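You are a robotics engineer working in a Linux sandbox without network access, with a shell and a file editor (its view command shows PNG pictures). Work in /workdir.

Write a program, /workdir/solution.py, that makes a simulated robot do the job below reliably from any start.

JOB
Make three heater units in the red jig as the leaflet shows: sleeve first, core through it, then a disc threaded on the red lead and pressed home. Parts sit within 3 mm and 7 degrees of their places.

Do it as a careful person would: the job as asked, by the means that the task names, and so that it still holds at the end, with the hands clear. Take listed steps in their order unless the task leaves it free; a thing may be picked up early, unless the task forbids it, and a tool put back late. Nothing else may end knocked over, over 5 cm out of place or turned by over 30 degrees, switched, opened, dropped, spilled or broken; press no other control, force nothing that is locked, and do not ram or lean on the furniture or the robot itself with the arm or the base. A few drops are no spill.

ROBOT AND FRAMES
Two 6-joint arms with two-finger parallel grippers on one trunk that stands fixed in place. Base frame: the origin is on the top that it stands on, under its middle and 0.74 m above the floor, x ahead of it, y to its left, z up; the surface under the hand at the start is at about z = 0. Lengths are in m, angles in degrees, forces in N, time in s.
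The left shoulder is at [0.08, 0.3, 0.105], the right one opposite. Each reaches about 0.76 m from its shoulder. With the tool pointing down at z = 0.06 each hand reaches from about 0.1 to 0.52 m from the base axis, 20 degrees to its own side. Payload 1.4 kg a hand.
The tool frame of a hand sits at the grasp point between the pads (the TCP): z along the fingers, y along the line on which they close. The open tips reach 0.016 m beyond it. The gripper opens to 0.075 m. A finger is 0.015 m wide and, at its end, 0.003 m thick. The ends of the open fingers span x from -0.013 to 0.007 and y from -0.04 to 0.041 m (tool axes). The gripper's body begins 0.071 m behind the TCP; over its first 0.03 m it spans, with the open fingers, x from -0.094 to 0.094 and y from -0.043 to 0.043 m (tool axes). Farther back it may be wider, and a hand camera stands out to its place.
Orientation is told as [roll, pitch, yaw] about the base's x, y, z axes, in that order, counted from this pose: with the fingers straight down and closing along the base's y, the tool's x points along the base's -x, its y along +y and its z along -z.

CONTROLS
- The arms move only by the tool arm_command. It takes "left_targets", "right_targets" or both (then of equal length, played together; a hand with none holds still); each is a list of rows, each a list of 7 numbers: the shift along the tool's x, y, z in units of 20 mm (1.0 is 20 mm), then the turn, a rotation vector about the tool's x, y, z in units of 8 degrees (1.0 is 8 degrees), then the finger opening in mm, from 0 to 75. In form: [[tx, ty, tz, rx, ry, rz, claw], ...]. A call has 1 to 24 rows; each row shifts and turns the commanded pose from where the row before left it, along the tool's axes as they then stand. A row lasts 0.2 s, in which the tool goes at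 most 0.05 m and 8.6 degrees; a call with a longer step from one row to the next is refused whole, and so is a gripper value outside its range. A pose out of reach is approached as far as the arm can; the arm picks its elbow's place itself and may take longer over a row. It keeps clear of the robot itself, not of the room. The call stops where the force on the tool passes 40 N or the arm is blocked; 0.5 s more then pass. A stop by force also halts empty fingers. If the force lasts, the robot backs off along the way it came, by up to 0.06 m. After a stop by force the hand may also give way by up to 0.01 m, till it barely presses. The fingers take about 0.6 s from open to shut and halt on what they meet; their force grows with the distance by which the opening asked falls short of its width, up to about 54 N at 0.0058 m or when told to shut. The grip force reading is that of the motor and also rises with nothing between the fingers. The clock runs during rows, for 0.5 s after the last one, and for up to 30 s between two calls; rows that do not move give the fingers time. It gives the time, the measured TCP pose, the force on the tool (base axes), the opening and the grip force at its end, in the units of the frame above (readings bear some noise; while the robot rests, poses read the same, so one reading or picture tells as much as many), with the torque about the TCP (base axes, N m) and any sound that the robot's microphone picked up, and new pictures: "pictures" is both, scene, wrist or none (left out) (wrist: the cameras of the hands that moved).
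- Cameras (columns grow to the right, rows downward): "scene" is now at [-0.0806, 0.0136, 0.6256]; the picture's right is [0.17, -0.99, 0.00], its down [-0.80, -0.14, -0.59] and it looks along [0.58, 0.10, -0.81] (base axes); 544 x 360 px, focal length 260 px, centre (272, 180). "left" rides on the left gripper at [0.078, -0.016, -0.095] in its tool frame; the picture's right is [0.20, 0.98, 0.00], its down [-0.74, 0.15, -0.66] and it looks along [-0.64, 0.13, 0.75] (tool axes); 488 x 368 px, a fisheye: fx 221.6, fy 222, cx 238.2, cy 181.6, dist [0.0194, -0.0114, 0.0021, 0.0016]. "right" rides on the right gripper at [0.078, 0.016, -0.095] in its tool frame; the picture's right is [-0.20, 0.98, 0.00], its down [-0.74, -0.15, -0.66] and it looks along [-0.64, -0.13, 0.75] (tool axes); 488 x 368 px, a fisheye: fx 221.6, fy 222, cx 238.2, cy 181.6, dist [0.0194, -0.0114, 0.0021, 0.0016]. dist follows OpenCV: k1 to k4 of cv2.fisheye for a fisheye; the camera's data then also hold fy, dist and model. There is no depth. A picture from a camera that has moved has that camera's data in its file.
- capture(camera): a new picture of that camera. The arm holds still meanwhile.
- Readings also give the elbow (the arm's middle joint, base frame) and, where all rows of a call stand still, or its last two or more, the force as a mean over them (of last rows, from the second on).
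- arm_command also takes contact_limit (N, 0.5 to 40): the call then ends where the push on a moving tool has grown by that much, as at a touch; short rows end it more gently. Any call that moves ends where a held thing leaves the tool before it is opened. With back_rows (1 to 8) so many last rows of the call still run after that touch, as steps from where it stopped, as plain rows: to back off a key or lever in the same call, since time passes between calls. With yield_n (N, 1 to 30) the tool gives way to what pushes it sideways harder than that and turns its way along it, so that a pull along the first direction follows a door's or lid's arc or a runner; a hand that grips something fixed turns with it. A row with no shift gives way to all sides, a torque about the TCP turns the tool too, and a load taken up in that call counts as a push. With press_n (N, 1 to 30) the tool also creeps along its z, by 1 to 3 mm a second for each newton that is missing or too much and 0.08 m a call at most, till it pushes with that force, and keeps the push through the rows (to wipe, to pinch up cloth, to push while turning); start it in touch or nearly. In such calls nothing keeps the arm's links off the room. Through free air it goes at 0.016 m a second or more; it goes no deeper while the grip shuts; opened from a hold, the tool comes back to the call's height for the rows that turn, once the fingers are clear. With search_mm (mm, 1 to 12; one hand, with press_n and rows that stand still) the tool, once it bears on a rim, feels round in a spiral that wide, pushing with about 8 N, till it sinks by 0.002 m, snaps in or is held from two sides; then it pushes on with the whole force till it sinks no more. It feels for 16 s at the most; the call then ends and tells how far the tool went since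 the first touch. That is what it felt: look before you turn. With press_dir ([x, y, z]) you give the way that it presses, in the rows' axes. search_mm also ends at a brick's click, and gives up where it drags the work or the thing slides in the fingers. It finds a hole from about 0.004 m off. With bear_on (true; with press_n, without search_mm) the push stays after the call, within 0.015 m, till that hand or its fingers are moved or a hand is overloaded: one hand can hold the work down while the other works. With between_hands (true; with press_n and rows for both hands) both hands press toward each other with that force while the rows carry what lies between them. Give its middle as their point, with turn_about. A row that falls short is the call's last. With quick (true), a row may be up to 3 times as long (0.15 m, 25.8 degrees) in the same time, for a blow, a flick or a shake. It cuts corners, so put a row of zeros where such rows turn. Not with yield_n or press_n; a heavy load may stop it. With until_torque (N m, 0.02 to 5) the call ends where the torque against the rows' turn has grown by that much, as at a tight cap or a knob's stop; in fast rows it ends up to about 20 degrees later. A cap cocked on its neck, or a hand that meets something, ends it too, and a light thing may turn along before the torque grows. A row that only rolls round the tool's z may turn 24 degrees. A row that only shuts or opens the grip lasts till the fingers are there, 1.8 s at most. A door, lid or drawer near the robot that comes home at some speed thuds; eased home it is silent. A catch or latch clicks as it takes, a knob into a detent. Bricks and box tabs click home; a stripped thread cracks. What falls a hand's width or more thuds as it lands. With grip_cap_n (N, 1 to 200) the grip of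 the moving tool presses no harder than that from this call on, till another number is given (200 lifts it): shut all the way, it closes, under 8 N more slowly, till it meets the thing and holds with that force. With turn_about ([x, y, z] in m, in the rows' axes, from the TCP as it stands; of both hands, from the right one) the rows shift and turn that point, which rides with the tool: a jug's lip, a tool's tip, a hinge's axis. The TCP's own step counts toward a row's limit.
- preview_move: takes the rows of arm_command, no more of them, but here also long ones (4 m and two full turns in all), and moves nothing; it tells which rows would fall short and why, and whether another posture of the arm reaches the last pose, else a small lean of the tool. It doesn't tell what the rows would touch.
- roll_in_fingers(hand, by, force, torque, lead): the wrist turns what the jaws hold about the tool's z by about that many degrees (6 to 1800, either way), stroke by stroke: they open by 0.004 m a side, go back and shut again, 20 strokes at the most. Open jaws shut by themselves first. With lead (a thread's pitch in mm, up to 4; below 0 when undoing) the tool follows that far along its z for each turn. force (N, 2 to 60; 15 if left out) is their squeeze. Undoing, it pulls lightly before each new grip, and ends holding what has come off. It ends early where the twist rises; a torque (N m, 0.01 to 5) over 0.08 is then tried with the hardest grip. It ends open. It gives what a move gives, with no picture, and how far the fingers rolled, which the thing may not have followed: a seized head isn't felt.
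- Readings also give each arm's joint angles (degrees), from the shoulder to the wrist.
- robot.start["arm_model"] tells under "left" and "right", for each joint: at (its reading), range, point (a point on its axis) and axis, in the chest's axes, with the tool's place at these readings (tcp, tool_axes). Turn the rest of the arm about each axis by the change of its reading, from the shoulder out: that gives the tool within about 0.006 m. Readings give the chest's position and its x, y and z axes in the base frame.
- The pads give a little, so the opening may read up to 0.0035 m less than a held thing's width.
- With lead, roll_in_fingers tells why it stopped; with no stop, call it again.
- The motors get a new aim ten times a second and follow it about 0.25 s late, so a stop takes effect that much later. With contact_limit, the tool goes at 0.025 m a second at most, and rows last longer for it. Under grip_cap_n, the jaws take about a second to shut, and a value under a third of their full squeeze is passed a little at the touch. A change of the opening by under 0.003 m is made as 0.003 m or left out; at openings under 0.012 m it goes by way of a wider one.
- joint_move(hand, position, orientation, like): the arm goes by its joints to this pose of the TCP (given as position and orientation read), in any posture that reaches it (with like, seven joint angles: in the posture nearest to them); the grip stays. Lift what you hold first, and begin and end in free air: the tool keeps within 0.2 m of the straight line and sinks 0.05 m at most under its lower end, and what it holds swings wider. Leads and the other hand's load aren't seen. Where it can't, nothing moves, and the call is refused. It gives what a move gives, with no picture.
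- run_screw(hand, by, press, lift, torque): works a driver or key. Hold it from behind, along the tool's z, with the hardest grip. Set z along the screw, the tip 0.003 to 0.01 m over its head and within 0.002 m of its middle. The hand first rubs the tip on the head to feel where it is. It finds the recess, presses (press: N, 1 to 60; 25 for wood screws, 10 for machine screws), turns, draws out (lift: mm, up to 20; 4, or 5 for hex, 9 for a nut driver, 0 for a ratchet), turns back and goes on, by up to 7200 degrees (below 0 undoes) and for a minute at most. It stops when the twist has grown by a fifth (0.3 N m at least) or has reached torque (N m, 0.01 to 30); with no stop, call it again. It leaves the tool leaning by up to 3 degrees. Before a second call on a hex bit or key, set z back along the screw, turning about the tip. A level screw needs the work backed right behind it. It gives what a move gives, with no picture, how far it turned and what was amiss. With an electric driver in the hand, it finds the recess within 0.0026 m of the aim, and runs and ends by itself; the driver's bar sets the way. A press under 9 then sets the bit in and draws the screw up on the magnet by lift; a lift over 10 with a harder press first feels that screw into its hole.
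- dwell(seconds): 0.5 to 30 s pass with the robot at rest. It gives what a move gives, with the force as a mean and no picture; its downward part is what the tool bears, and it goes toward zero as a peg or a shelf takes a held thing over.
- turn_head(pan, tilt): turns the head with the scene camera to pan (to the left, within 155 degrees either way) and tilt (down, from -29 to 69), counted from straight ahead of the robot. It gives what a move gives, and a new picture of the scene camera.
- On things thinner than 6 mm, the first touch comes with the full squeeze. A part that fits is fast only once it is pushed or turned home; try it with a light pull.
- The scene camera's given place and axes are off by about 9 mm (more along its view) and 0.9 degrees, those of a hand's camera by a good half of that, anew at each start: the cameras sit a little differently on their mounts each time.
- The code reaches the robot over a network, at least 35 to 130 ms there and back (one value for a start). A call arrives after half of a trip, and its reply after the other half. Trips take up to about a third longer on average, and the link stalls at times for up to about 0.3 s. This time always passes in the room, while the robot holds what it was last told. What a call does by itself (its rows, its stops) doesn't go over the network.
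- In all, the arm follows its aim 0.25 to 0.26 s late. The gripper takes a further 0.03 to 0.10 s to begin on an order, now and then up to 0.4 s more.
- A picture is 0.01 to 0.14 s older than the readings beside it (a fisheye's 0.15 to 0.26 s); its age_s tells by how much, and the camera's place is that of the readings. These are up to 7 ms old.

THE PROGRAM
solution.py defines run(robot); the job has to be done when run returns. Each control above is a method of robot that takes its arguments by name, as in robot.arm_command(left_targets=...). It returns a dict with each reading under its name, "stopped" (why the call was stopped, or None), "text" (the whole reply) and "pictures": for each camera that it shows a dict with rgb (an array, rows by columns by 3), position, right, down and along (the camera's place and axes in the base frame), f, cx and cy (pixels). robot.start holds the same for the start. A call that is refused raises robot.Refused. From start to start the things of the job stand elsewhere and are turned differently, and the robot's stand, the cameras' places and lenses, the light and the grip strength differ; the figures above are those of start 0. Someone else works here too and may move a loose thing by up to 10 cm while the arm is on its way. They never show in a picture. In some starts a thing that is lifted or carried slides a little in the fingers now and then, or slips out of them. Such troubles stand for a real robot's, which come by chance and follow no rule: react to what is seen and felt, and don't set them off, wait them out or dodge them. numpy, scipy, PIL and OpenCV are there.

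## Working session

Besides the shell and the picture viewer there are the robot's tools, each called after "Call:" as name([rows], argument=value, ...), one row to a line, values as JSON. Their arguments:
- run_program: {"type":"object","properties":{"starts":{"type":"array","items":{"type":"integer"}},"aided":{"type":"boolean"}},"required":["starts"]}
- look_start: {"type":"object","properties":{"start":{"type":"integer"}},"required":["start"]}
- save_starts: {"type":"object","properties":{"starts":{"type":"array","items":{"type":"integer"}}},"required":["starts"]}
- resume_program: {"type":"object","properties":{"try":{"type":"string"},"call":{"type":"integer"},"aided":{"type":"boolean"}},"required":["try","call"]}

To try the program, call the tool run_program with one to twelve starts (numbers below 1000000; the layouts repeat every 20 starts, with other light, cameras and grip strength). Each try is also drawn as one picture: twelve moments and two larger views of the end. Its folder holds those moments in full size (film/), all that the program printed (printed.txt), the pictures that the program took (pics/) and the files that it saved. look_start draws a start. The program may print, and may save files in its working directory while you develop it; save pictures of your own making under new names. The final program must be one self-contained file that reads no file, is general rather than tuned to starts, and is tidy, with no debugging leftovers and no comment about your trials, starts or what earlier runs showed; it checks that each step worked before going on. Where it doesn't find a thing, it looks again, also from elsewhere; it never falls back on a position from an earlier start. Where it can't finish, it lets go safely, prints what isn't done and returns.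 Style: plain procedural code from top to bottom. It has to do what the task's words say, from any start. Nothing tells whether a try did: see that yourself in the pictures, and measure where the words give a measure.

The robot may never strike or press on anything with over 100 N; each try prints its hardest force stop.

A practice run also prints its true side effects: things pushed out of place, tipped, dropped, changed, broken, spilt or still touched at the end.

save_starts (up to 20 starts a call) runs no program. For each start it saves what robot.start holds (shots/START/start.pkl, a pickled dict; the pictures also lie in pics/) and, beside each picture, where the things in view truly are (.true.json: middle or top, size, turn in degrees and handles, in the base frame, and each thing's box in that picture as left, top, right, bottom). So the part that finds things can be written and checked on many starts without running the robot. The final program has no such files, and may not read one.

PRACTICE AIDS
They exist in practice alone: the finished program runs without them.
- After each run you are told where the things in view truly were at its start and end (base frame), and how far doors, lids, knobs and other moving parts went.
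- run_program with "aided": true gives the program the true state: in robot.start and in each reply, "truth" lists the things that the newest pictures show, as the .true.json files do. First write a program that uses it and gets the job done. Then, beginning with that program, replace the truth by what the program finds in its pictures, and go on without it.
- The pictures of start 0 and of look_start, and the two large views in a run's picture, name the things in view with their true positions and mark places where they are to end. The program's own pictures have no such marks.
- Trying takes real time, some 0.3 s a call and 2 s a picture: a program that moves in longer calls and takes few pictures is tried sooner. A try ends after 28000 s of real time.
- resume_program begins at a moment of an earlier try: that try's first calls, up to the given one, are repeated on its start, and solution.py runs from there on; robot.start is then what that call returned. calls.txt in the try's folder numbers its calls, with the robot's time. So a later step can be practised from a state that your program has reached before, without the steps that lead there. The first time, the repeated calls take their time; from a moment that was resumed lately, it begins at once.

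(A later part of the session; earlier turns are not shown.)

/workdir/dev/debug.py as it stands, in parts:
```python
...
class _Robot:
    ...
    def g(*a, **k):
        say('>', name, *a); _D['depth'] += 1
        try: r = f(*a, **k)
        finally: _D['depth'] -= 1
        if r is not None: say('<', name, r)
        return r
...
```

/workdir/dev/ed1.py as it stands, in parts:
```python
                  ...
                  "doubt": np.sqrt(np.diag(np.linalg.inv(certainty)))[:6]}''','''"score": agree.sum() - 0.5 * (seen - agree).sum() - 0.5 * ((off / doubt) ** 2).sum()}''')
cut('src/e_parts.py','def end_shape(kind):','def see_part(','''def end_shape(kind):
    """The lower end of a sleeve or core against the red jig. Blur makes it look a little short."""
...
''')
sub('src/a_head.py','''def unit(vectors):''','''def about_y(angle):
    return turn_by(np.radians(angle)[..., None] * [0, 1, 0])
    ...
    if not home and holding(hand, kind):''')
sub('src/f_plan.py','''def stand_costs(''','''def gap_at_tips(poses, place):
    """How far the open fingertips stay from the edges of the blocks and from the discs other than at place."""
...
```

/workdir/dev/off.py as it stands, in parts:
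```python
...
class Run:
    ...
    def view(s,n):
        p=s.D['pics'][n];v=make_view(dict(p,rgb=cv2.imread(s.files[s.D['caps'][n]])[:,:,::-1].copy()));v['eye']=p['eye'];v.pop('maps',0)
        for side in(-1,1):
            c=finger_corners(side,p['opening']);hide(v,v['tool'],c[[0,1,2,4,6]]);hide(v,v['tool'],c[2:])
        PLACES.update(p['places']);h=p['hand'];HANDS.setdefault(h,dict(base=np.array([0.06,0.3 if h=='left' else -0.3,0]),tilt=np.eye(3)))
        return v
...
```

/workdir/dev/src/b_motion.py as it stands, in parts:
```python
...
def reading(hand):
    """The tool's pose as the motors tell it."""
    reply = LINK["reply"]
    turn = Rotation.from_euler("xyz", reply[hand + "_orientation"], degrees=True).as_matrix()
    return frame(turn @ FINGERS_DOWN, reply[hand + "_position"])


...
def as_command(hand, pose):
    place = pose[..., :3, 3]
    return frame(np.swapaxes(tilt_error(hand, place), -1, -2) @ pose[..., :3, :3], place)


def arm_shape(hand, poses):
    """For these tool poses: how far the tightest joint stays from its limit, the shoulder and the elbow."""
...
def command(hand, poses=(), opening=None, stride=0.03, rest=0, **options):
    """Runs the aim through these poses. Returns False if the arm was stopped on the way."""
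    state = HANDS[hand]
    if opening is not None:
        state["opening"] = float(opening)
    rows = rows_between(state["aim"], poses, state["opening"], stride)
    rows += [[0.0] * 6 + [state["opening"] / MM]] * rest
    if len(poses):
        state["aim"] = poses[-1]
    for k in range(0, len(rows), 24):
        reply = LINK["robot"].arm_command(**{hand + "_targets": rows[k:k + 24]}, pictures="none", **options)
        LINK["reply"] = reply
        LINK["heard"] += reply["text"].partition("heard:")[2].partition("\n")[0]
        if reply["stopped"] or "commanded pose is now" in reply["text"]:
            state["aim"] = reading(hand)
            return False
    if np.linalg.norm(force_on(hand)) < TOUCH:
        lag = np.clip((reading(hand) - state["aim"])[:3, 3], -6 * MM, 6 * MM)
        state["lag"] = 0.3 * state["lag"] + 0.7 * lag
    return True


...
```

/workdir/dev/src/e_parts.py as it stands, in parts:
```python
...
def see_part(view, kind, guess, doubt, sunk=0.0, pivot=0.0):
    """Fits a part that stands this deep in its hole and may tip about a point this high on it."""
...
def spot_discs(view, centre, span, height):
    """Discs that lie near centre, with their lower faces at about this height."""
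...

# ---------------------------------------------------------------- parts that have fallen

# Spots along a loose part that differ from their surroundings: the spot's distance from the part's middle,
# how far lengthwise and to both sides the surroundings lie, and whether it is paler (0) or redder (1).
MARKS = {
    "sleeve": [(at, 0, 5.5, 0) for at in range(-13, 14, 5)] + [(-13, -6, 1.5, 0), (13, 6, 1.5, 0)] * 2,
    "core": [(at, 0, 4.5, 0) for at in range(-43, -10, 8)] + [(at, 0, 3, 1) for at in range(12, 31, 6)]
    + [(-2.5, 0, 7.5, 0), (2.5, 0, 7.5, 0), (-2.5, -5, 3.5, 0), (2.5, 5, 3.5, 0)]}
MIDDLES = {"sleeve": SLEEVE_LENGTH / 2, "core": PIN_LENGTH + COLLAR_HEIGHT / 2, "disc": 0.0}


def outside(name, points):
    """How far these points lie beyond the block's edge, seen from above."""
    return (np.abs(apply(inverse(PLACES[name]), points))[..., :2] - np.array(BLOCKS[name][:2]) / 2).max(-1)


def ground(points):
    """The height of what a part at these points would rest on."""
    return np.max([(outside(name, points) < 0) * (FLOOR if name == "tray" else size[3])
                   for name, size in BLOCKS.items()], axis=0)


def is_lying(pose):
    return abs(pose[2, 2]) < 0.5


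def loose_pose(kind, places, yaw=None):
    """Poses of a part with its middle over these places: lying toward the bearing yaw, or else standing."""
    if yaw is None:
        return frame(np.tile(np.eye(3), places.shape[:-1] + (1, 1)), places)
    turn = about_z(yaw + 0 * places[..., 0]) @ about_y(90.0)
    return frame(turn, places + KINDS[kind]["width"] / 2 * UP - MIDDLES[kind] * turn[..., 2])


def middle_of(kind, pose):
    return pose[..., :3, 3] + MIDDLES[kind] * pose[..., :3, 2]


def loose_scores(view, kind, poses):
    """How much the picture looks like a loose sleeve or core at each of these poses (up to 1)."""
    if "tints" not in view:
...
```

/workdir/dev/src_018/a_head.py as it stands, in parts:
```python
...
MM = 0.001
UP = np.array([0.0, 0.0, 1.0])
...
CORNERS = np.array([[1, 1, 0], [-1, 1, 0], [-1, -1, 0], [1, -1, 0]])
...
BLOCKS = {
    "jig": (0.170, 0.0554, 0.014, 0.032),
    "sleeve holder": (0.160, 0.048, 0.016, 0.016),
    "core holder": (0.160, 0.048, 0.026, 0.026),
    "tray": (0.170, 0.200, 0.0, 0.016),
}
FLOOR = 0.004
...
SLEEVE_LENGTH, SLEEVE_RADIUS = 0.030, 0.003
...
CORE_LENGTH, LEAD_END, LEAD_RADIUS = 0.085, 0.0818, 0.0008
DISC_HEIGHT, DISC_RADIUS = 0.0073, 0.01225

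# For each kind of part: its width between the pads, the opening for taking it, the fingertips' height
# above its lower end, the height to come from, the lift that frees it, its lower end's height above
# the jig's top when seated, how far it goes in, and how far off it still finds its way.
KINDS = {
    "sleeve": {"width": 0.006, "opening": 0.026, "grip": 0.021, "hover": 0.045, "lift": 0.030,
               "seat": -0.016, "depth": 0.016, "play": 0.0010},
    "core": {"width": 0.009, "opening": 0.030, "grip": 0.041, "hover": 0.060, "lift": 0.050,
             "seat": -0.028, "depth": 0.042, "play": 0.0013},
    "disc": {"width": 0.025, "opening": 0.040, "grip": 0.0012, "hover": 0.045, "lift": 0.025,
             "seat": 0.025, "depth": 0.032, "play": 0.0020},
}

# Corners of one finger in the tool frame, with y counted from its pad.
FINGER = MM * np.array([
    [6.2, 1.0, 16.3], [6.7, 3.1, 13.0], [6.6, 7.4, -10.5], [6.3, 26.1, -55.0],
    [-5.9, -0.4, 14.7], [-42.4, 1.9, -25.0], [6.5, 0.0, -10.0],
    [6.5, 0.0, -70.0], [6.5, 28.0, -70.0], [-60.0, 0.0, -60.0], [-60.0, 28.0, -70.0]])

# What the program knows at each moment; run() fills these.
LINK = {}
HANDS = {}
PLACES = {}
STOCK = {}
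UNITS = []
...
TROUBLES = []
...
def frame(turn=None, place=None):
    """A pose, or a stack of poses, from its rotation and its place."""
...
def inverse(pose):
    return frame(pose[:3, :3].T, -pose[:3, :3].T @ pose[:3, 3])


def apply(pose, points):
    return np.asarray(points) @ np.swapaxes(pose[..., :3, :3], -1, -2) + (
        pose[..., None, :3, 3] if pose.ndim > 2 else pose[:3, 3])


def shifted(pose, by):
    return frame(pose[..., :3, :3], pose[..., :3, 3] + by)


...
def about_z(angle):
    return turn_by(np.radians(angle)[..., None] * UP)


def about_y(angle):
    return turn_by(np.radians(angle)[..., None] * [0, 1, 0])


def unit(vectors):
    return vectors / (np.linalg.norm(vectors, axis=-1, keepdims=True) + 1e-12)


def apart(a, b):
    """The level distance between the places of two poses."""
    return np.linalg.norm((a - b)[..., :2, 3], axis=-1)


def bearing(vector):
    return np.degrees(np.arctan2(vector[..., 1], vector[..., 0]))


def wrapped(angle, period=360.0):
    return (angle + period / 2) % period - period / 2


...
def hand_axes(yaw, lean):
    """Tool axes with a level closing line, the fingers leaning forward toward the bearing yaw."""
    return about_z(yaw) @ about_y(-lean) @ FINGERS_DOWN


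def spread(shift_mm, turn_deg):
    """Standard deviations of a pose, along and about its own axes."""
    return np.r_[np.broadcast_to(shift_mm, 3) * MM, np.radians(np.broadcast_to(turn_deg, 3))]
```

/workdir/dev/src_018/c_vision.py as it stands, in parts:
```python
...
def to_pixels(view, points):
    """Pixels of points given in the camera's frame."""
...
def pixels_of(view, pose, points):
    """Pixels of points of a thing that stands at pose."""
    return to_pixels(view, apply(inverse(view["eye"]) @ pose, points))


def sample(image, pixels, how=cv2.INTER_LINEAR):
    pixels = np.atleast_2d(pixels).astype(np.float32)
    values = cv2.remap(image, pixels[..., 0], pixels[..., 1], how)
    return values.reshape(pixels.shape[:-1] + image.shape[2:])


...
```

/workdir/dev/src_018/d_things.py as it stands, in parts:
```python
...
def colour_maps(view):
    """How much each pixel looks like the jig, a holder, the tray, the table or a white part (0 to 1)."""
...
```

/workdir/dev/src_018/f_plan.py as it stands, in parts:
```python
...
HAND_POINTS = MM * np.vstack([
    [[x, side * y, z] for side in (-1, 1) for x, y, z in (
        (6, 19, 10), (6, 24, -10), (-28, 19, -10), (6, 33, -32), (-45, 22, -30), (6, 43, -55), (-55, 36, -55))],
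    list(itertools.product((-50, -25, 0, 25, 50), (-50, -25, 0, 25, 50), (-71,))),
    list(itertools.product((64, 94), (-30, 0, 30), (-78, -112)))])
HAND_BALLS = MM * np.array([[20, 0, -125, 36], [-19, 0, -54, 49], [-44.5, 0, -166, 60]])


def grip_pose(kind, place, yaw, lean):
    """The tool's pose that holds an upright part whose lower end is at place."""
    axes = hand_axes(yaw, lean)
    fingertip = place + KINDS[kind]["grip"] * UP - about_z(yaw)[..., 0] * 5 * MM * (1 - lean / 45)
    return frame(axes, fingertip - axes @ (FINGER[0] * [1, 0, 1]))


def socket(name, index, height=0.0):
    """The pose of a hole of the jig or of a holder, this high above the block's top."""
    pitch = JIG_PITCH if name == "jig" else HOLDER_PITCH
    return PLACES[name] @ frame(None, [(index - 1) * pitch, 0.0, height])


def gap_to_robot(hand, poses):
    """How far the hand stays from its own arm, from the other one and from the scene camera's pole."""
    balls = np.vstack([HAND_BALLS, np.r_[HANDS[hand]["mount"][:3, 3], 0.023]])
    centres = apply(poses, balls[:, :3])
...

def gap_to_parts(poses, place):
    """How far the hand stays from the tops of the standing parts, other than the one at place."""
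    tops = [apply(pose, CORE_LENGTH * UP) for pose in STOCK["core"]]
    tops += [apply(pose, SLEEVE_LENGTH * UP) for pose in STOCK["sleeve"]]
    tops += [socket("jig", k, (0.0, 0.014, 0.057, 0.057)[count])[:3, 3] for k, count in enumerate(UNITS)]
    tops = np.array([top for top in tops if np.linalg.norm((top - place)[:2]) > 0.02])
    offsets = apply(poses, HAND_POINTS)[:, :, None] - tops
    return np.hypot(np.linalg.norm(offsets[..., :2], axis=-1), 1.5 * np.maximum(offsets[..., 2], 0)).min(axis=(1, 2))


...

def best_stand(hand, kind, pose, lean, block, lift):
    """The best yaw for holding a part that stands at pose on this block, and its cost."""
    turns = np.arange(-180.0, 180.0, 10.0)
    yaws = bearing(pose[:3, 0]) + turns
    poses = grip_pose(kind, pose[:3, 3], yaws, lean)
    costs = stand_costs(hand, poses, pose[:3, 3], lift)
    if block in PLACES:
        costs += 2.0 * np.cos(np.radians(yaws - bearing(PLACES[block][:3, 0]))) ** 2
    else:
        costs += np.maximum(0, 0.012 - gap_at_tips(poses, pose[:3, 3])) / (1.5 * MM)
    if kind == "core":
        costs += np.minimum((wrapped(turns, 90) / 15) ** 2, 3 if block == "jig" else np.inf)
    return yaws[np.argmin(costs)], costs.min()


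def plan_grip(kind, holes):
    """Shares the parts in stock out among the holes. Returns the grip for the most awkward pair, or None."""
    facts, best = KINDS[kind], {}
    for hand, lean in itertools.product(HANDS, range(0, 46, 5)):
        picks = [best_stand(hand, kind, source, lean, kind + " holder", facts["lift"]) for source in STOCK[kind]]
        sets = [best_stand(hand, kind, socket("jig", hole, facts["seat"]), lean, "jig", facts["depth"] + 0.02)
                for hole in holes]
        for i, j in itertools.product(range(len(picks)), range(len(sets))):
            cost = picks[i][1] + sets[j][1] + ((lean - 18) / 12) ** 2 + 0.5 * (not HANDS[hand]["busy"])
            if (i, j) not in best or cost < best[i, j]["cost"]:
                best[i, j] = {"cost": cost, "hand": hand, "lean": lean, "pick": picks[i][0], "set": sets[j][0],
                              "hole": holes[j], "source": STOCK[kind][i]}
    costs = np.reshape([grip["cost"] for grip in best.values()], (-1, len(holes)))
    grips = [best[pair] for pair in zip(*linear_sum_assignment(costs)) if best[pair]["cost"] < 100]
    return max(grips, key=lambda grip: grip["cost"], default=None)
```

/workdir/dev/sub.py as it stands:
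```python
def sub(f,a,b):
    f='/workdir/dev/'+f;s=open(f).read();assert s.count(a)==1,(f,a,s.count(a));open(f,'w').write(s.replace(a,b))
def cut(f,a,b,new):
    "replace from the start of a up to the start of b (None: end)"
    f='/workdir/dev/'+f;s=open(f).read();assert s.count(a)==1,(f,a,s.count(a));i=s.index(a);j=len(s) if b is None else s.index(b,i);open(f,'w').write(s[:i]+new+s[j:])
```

View /workdir/v/b.png

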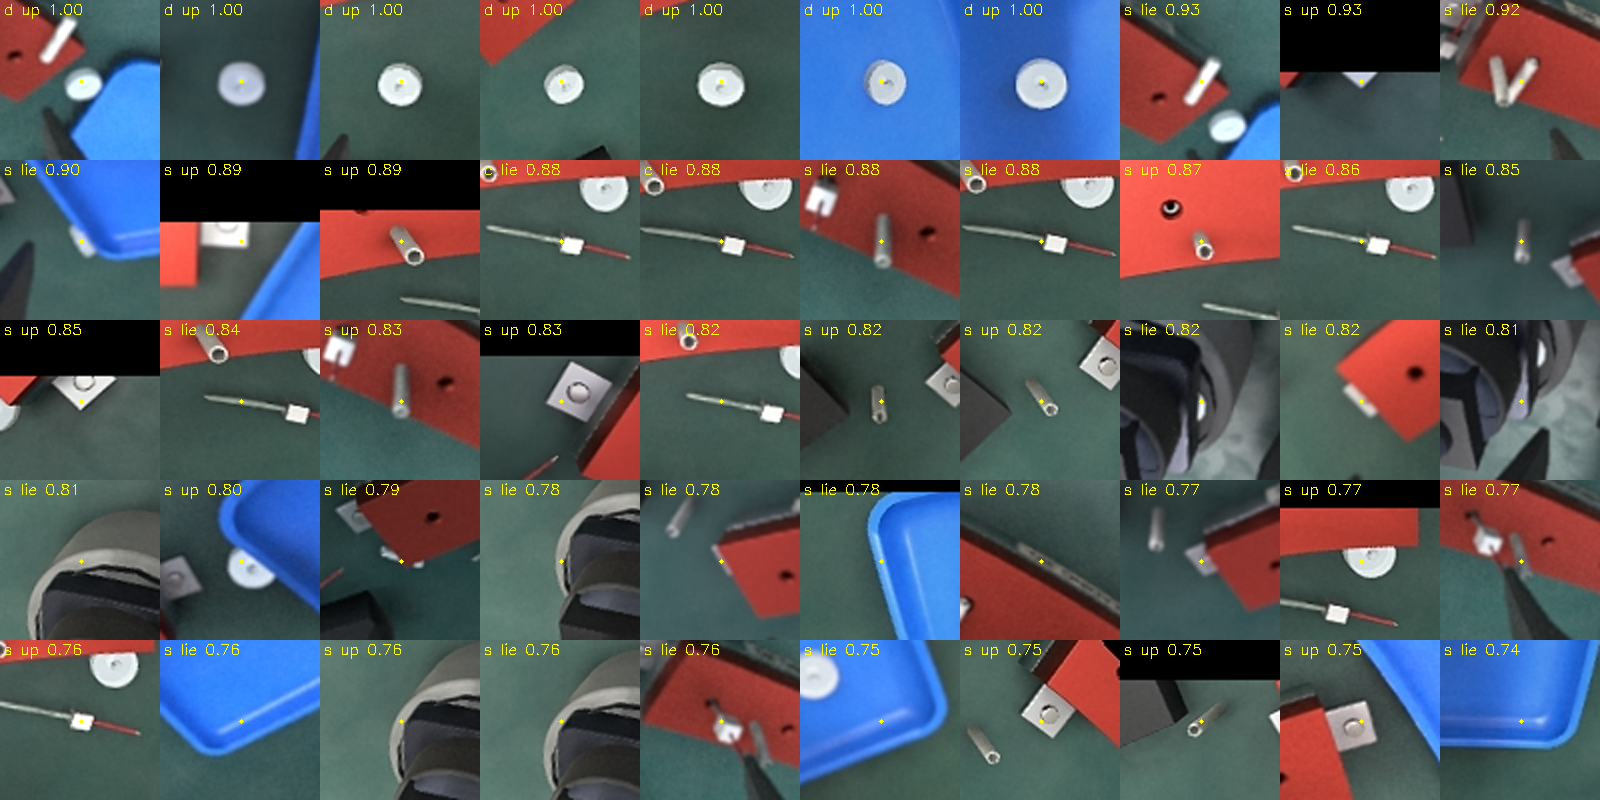

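View /workdir/v/a.png

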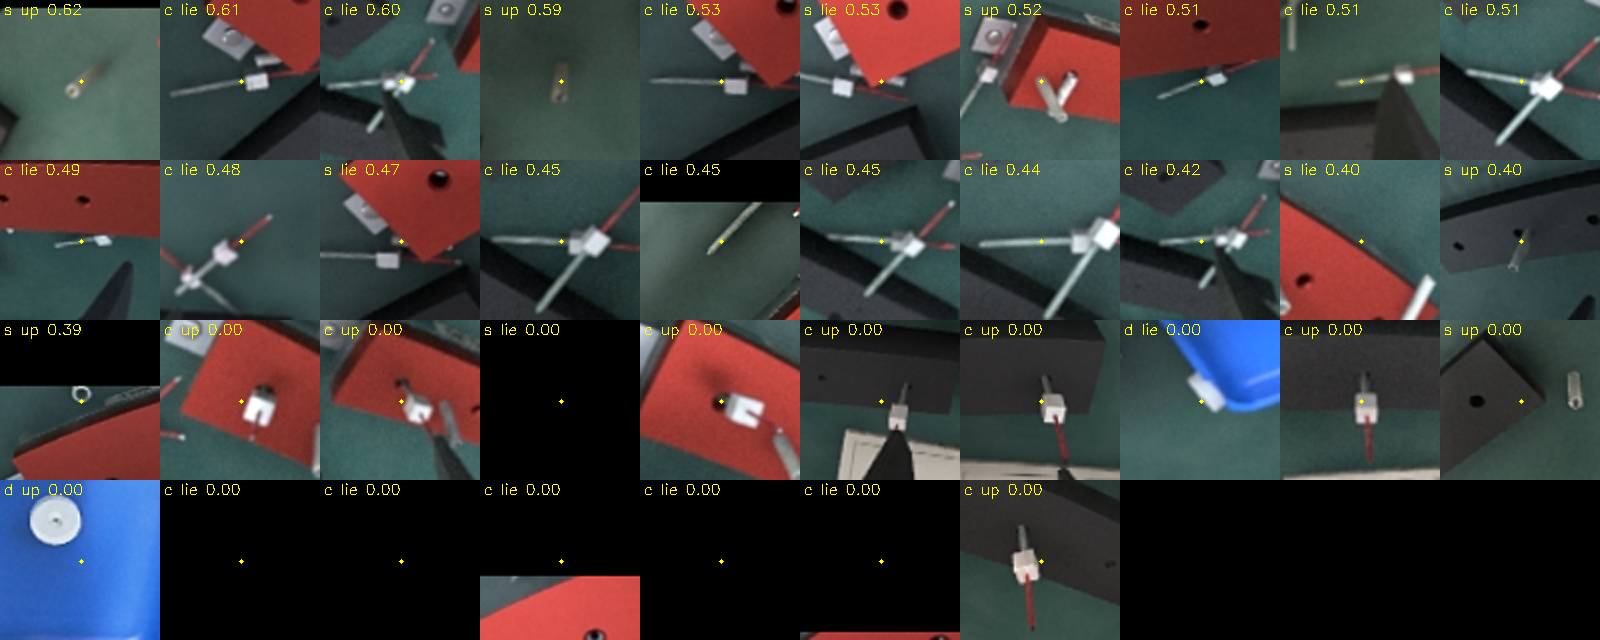

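```bash
cd /workdir/dev; python3 - <<'P'
from sub import *
# ---- head
cut('src/a_head.py','# For each kind of part: its width','# Corners of one finger','''# For each kind of part: its width between the pads, the opening for taking it, the fingertips' height
# above its lower end, the height to come from, the lift that frees it, its lower end's height above
# the jig's top when seated, how far it goes in, and how far off it still finds its way. For a part that
# has fallen: how far from its lower end its middle is, and where the fingertips take it when it lies.
KINDS = {
    "sleeve": {"width": 0.006, "opening": 0.026, "grip": 0.021, "hover": 0.045, "lift": 0.030,
               "seat": -0.016, "depth": 0.016, "play": 0.0010, "middle": 0.015, "lying grip": 0.020},
    "core": {"width": 0.009, "opening": 0.030, "grip": 0.041, "hover": 0.060, "lift": 0.050,
             "seat": -0.028, "depth": 0.042, "play": 0.0013, "middle": 0.048, "lying grip": 0.045},
    "disc": {"width": 0.025, "opening": 0.040, "grip": 0.0012, "hover": 0.045, "lift": 0.025,
             "seat": 0.025, "depth": 0.032, "play": 0.0020, "middle": 0.0},
}

''')
# ---- motion
sub('src/b_motion.py','''        if reply["stopped"] or "commanded pose is now" in reply["text"]:
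''','''        if "left the tool" in reply["text"]:
            LINK["last seen"] = reading(hand)[:3, 3]
        if reply["stopped"] or "commanded pose is now" in reply["text"]:
''')
# ---- vision of loose parts
cut('src/e_parts.py','# ---------------------------------------------------------------- parts that have fallen',None,'''# ---------------------------------------------------------------- parts that have fallen

# Spots along a loose part that differ from their surroundings: the spot's distance in mm from the part's
# middle, how far lengthwise and to both sides the surroundings lie, and whether it is paler (0) or redder (1).
MARKS = {
    "sleeve": [(at, 0, 5.5, 0) for at in range(-13, 14, 5)] + [(-13, -6, 1.5, 0), (13, 6, 1.5, 0)] * 2,
    "core": ([(at, 0, 4.5, 0) for at in range(-43, -10, 8)] + [(at, 0, 3, 1) for at in range(12, 31, 6)]
             + [(-2.5, 0, 7.5, 0), (2.5, 0, 7.5, 0), (-2.5, -5, 3.5, 0), (2.5, 5, 3.5, 0)]),
}


def outside(name, points):
    """How far these points lie beyond the block's edge, seen from above."""
    return (np.abs(apply(inverse(PLACES[name]), points))[..., :2] - np.array(BLOCKS[name][:2]) / 2).max(-1)


def floor_on(name):
    return FLOOR if name == "tray" else BLOCKS[name][3]


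def ground(points):
    """The height of what a loose part at these points would rest on."""
    return np.max([(outside(name, points) < 0) * floor_on(name) for name in BLOCKS], axis=0)


def is_lying(pose):
    return abs(pose[2, 2]) < 0.5


def loose_pose(kind, feet, yaw=None):
    """Poses of a part that rests with its middle over these points: lying toward the bearing yaw, or standing."""
    if yaw is None:
        return frame(about_z(0 * feet[..., 0]), feet)
    turn = about_z(yaw + 0 * feet[..., 0]) @ about_y(90.0)
    return frame(turn, feet + KINDS[kind]["width"] / 2 * UP - KINDS[kind]["middle"] * turn[..., 2])


def middle_of(kind, pose):
    return pose[..., :3, 3] + KINDS[kind]["middle"] * pose[..., :3, 2]


def foot_of(kind, pose):
    """The point under the middle of a loose part, on what it rests on."""
    return middle_of(kind, pose) - KINDS[kind]["width"] / 2 * UP if is_lying(pose) else pose[:3, 3]


def loose_scores(view, kind, poses):
    """How much the picture looks like a loose sleeve or core at each of these poses (up to 1)."""
    if "tints" not in view:
        soft = cv2.GaussianBlur(view["image"], (0, 0), 0.7)
        pale = soft.min(-1) * (1 - colour_maps(view)["tray"])
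        view["tints"] = np.dstack([pale, soft[..., 0] - soft[..., 1], view["clear"]]).astype(np.float32)
    at, lengthwise, sideways, redder = np.array(MARKS[kind]).T[..., None]
    poses = (inverse(view["eye"]) @ poses)[:, None]
    middles, axes = middle_of(kind, poses), poses[..., :3, 2]
    side = unit(np.cross(axes, middles))
    spots, beyond = middles + MM * at * axes, MM * lengthwise * unit(np.cross(middles, side))
    own, left, right = (sample(view["tints"], to_pixels(view, points)) for points in (
        spots, spots + beyond + MM * sideways * side, spots + beyond - MM * sideways * side))
    contrast = (own - np.maximum(left, right)) * own[..., 2:]
    contrast = np.where(redder[:, 0], contrast[..., 1], contrast[..., 0])
    return (contrast / (np.abs(contrast) + 10)).mean(axis=1)


def points_round(centre, span):
    cell = np.clip(span / 30, 0.5 * MM, 1.5 * MM)
    return centre + np.mgrid[-span:span:cell, -span:span:cell, 0:1].reshape(3, -1).T


def spot_loose(view, kind, feet, yaws):
    """The sleeves or cores that rest on any of these points at any of these yaws, best first, each with a score."""
    pale = view["rgb"].min(-1)
    odd = (pale.astype(np.float32) - cv2.medianBlur(pale, 41)) * view["clear"]
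    pixels = pixels_of(view, np.eye(4), middle_of(kind, loose_pose(kind, feet, yaws[0])))
    feet = np.concatenate([feet[k:k + 9999][sample(odd, pixels[k:k + 9999])[0:] > 6] for k in range(0, len(feet), 9999)])
    scores = np.array([loose_scores(view, kind, loose_pose(kind, feet, yaw)) for yaw in yaws if len(feet)])
    found = []
    while scores.size and scores.max() > 0.4:
        turn, at = np.unravel_index(scores.argmax(), scores.shape)
        found.append((loose_pose(kind, feet[at], yaws[turn]), scores.max()))
        scores[:, np.linalg.norm((feet - feet[at])[:, :2], axis=1) < 0.02] = 0
    return found


def refind(view, kind, part, doubt):
    """A loose part's pose in a new picture, or None. doubt tells in mm how far off the old pose may be."""
    foot, span = foot_of(kind, part), 2 * doubt[0] * MM
    if kind != "disc":
        yaws = bearing(part[:3, 2]) + np.arange(-15, 15.1, 1.5) if is_lying(part) else [None]
        return next((pose for pose, _ in spot_loose(view, kind, points_round(foot, span + 3 * MM), yaws)), None)
    if span > 0.01:
        discs = [disc for disc in spot_discs(view, foot, 2 * span, foot[2]) if apart(disc, part) < span]
        return min(discs, key=lambda disc: apart(disc, part), default=None)
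    pose, report = see_part(view, kind, frame(None, foot), spread(doubt, 0.6))
    return pose if report["share"] > 0.5 else None
''')
sub('src/e_parts.py','''    feet = np.concatenate([feet[k:k + 9999][sample(odd, pixels[k:k + 9999])[0:] > 6] for k in range(0, len(feet), 9999)])
''','''    feet = feet[ndimage.map_coordinates(odd, pixels.T[::-1], order=1) > 6][:30000]
''')
# ---- planning
cut('src/f_plan.py','def grip_pose(','def socket(','''def grip_pose(kind, place, yaw, lean):
    """The tool's pose that holds an upright part whose lower end is at place."""
    axes = hand_axes(yaw, lean)
    fingertip = place + KINDS[kind]["grip"] * UP - about_z(yaw)[..., 0] * 5 * MM * (1 - lean / 45)
    return frame(axes, fingertip - axes @ TIP_CORNERS[0])


def lying_grip_pose(kind, part, yaw, lean):
    """The tool's pose that holds a lying part, with the fingertips just clear of what it lies on."""
    corners = TIP_CORNERS @ hand_axes(0.0, lean).T
    fingertip = np.array([corners[:, 0].mean(), 0.0, corners[:, 2].min() + KINDS[kind]["width"] / 2 - 0.3 * MM])
    pinch = part[..., :3, 3] + KINDS[kind]["lying grip"] * part[..., :3, 2]
    return frame(hand_axes(yaw, lean), pinch - about_z(yaw) @ fingertip)


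''')
sub('src/a_head.py','''[-60.0, 0.0, -60.0], [-60.0, 28.0, -70.0]])
''','''[-60.0, 0.0, -60.0], [-60.0, 28.0, -70.0]])
TIP_CORNERS = FINGER[[0, 4]] * [1, 0, 1]
''')
sub('src/f_plan.py','''HAND_BALLS = MM * np.array([[20, 0, -125, 36], [-19, 0, -54, 49], [-44.5, 0, -166, 60]])
''','''HAND_BALLS = MM * np.array([[20, 0, -125, 36], [-19, 0, -54, 49], [-44.5, 0, -166, 60]])

# A lying part is taken with the fingers leaning back; a quarter turn then brings it upright at this lean.
SLANT = 48.0
''')
cut('src/f_plan.py','def gap_to_parts(','def plan_grip(','''def standing_tops():
    """The tops of the parts that stand in the holders and in the jig, and the jig's empty holes."""
    tops = [apply(pose, length * UP) for kind, length in (("sleeve", SLEEVE_LENGTH), ("core", CORE_LENGTH))
            for pose in STOCK[kind] if not is_lying(pose)]
    return np.array(tops + [socket("jig", k, (0.0, 0.014, 0.057, 0.057)[n])[:3, 3] for k, n in enumerate(UNITS)])


def gap_to_parts(poses, place):
    """How far the hand stays from the tops of the standing parts, other than the one at place."""
    tops = standing_tops()
    offsets = apply(poses, HAND_POINTS)[:, :, None] - tops[np.linalg.norm((tops - place)[:, :2], axis=1) > 8 * MM]
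    return np.hypot(np.linalg.norm(offsets[..., :2], axis=-1), 1.5 * np.maximum(offsets[..., 2], 0)).min(axis=(1, 2))


def crowding(kind, poses, place):
    """The cost of coming close to the blocks, or to the discs other than at place, with the open hand."""
    y = KINDS[kind]["opening"] / 2 / MM + 3
    tips = MM * np.array([[x, side * y, z] for side in (-1, 1) for x, z in ((6, 16), (-8, 13), (-17, 3))])
    points = apply(poses, np.vstack([tips, HAND_POINTS]))
    things = [(np.abs(outside(name, points)) - 6 * MM if name == "tray" else outside(name, points), size[3])
              for name, size in BLOCKS.items()]
    things += [(np.linalg.norm((points - disc[:3, 3])[..., :2], axis=-1) - DISC_RADIUS, disc[2, 3] + DISC_HEIGHT)
               for disc in STOCK["disc"] if np.linalg.norm((disc[:3, 3] - place)[:2]) > 0.02]
    gap = np.min([np.maximum(beside, 3 * (points[..., 2] - top) + 0.012) for beside, top in things], axis=(0, 2))
    return np.maximum(0, 0.012 - gap) / (1.5 * MM) + np.maximum(0, -gap) / (0.2 * MM)


def stand_costs(hand, poses, place, lift):
    """How awkward each of these poses is for holding a part at place and for raising it from there."""
    aims = as_command(hand, poses)
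    every = np.array([poses, aims, shifted(aims, lift * UP)])
    room = arm_shape(hand, every[1:])[0].min(axis=0)
    robot_gap, part_gap = gap_to_robot(hand, every).min(axis=0), gap_to_parts(poses, place)
    twist = wrapped(bearing(poses[:, :3, 1]) - 90 - bearing(poses[:, :3, 3] - HANDS[hand]["base"]))
    costs = (np.maximum(0, 14 - room) ** 2 / 20 + (twist / 60) ** 2
             + (np.maximum(0, 0.030 - robot_gap) / (6 * MM)) ** 2 + np.maximum(0, 0.032 - part_gap) / (1.5 * MM)
             + 100.0 * ((room < 2) | (robot_gap < 3 * MM) | (part_gap < 0.016)))
    for other, pose in TROUBLES:
        alike = (poses[:, :3, :3] * pose[:3, :3]).sum(axis=(1, 2)) > 1 + 2 * np.cos(np.radians(22))
        costs += 5.0 * (other == hand) * alike * (apart(poses, pose) < 0.025)
    return costs


def block_holding(kind, pose):
    """The name of the block in one of whose holes this part stands, or None."""
    for name in ("jig", kind + " holder"):
        if name in PLACES and kind != "disc" and not is_lying(pose) and outside(name, pose[:3, 3]) < 0:
            if pose[2, 3] < PLACES[name][2, 3] - 8 * MM:
                return name
    return None


def best_stand(hand, kind, pose, lean, block, lift):
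    """The best yaw for holding a part that stands at pose, in a hole of this block or loose, and its cost."""
    turns = np.arange(-180.0, 180.0, 10.0)
    yaws = bearing(pose[:3, 0]) + turns
    poses = grip_pose(kind, pose[:3, 3], yaws, lean)
    costs = stand_costs(hand, poses, pose[:3, 3], lift)
    if block:
        costs += 2.0 * np.cos(np.radians(yaws - bearing(PLACES[block][:3, 0]))) ** 2
    else:
        costs += crowding(kind, poses, pose[:3, 3])
    if kind == "core":
        costs += np.minimum((wrapped(turns, 90) / 15) ** 2, 3 if block == "jig" else np.inf)
    return yaws[np.argmin(costs)], costs.min()


def seat_stands(hand, kind, holes, lean):
    facts = KINDS[kind]
    return [best_stand(hand, kind, socket("jig", hole, facts["seat"]), lean, "jig", facts["depth"] + 0.02)
            for hole in holes]


''')
cut('src/f_plan.py','def plan_grip(',None,'''def plan_grip(kind, holes):
    """Shares the upright parts in stock out among the holes. Returns the grip for the most awkward pair, or None."""
    sources, best = [source for source in STOCK[kind] if not is_lying(source)], {}
    for hand, lean in itertools.product(HANDS, range(0, 46, 5)):
        picks = [best_stand(hand, kind, source, lean, holder_of(kind, source), KINDS[kind]["lift"])
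                 for source in sources]
        sets = seat_stands(hand, kind, holes, lean)
        for i, j in itertools.product(range(len(picks)), range(len(sets))):
            cost = picks[i][1] + sets[j][1] + ((lean - 18) / 12) ** 2 + 0.5 * (not HANDS[hand]["busy"])
            if (i, j) not in best or cost < best[i, j]["cost"]:
                best[i, j] = {"cost": cost, "hand": hand, "source": sources[i], "pick": (picks[i][0], lean),
                              "hole": holes[j], "set": (sets[j][0], lean)}
    costs = np.reshape([grip["cost"] for grip in best.values()], (-1, len(holes)))
    grips = [best[pair] for pair in zip(*linear_sum_assignment(costs)) if best[pair]["cost"] < 100]
    return max(grips, key=lambda grip: grip["cost"], default=None)


def low_costs(hand, kind, poses):
    """How awkward these poses down at the table are. The wrist has to stay where the blocks show there is room."""
    corners = np.vstack([apply(PLACES[name], CORNERS * size[:3] / 2) for name, size in BLOCKS.items()])
    wrists = apply(poses, HAND_BALLS[2:, :3])[:, 0]
    beyond = (wrists[:, :2] > corners[:, :2].max(axis=0)).any(axis=1) | (wrists[:, 1] < corners[:, 1].min() - 0.1)
    return stand_costs(hand, poses, 0 * UP, 0.04) + crowding(kind, poses, 0 * UP) + 100.0 * beyond


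def plan_raising(kind, holes, parts, extra=0.0):
    """The best grip for swinging a part upright that lies in one of these ways, each with an extra cost."""
    grips, yaws = [], bearing(parts[:, :3, 2])
    for hand in HANDS:
        costs = low_costs(hand, kind, lying_grip_pose(kind, parts, yaws, SLANT - 90)) + extra
        k = np.argmin(costs)
        grips += [{"cost": costs[k] + cost, "hand": hand, "source": parts[k], "pick": (yaws[k], SLANT - 90),
                   "hole": hole, "set": (yaw, SLANT), "way": k}
                  for hole, (yaw, cost) in zip(holes, seat_stands(hand, kind, holes, SLANT))]
    return min(grips, key=lambda grip: grip["cost"])


def plan_lying(kind, holes, part):
    """The grip that swings a lying part upright, or else one that only shifts it to a better place, or None."""
    turns = np.array([0.0, 180.0] if kind == "sleeve" else [0.0])
    ways = loose_pose(kind, np.tile(foot_of(kind, part), (len(turns), 1)), bearing(part[:3, 2]) + turns)
    raising, grips = plan_raising(kind, holes, ways), []
    turns = np.arange(-180.0, 180.0, 10.0)
    yaws = bearing(part[:3, 2]) + turns
    for hand, lean in itertools.product(HANDS, range(-10, 36, 5)):
        costs = low_costs(hand, kind, lying_grip_pose(kind, part, yaws, lean)) + (wrapped(turns, 180) / 15) ** 2
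        grips.append({"cost": costs.min() + (lean / 12) ** 2 + 20, "hand": hand, "source": part,
                      "pick": (yaws[np.argmin(costs)], lean)})
    return min((grip for grip in [raising] + grips if grip["cost"] < 100), key=lambda g: g["cost"], default=None)
''')
cut('src/f_plan.py','def block_holding(','def best_stand(','''def holder_of(kind, part):
    """The name of the holder in which this part stands, or None if it is loose."""
    name = kind + " holder"
    held = name in PLACES and outside(name, part[:3, 3]) < 0 and part[2, 3] < PLACES[name][2, 3] - 8 * MM
    return name if held and not is_lying(part) else None


''')
P
grep -n 'grip\["\(set\|pick\|lean\)"\]' src/*.py debug.py | cut -c1-170
```

```text
src/h_pick.py:4:    return grip_pose(kind, part[:3, 3] + height * UP, grip["pick"], grip["lean"])
src/h_pick.py:8:    return grip_pose(kind, socket("jig", grip["hole"], KINDS[kind]["seat"])[:3, 3], grip["set"], grip["lean"])
src/i_set.py:30:    axes = hand_axes(grip["set"], grip["lean"])
src/i_set.py:64:    hand, aside = grip["hand"], PLACES["jig"][:3, :3].T @ about_z(grip["set"])[:, 1]
src/i_set.py:119:        height = insert(kind, grip, held, mouth, about_z(grip["set"]) @ offset)
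src/k_run.py:18:        TURNS[grip["hole"]] = grip["set"] - bearing(PLACES["jig"][:3, 0])
```

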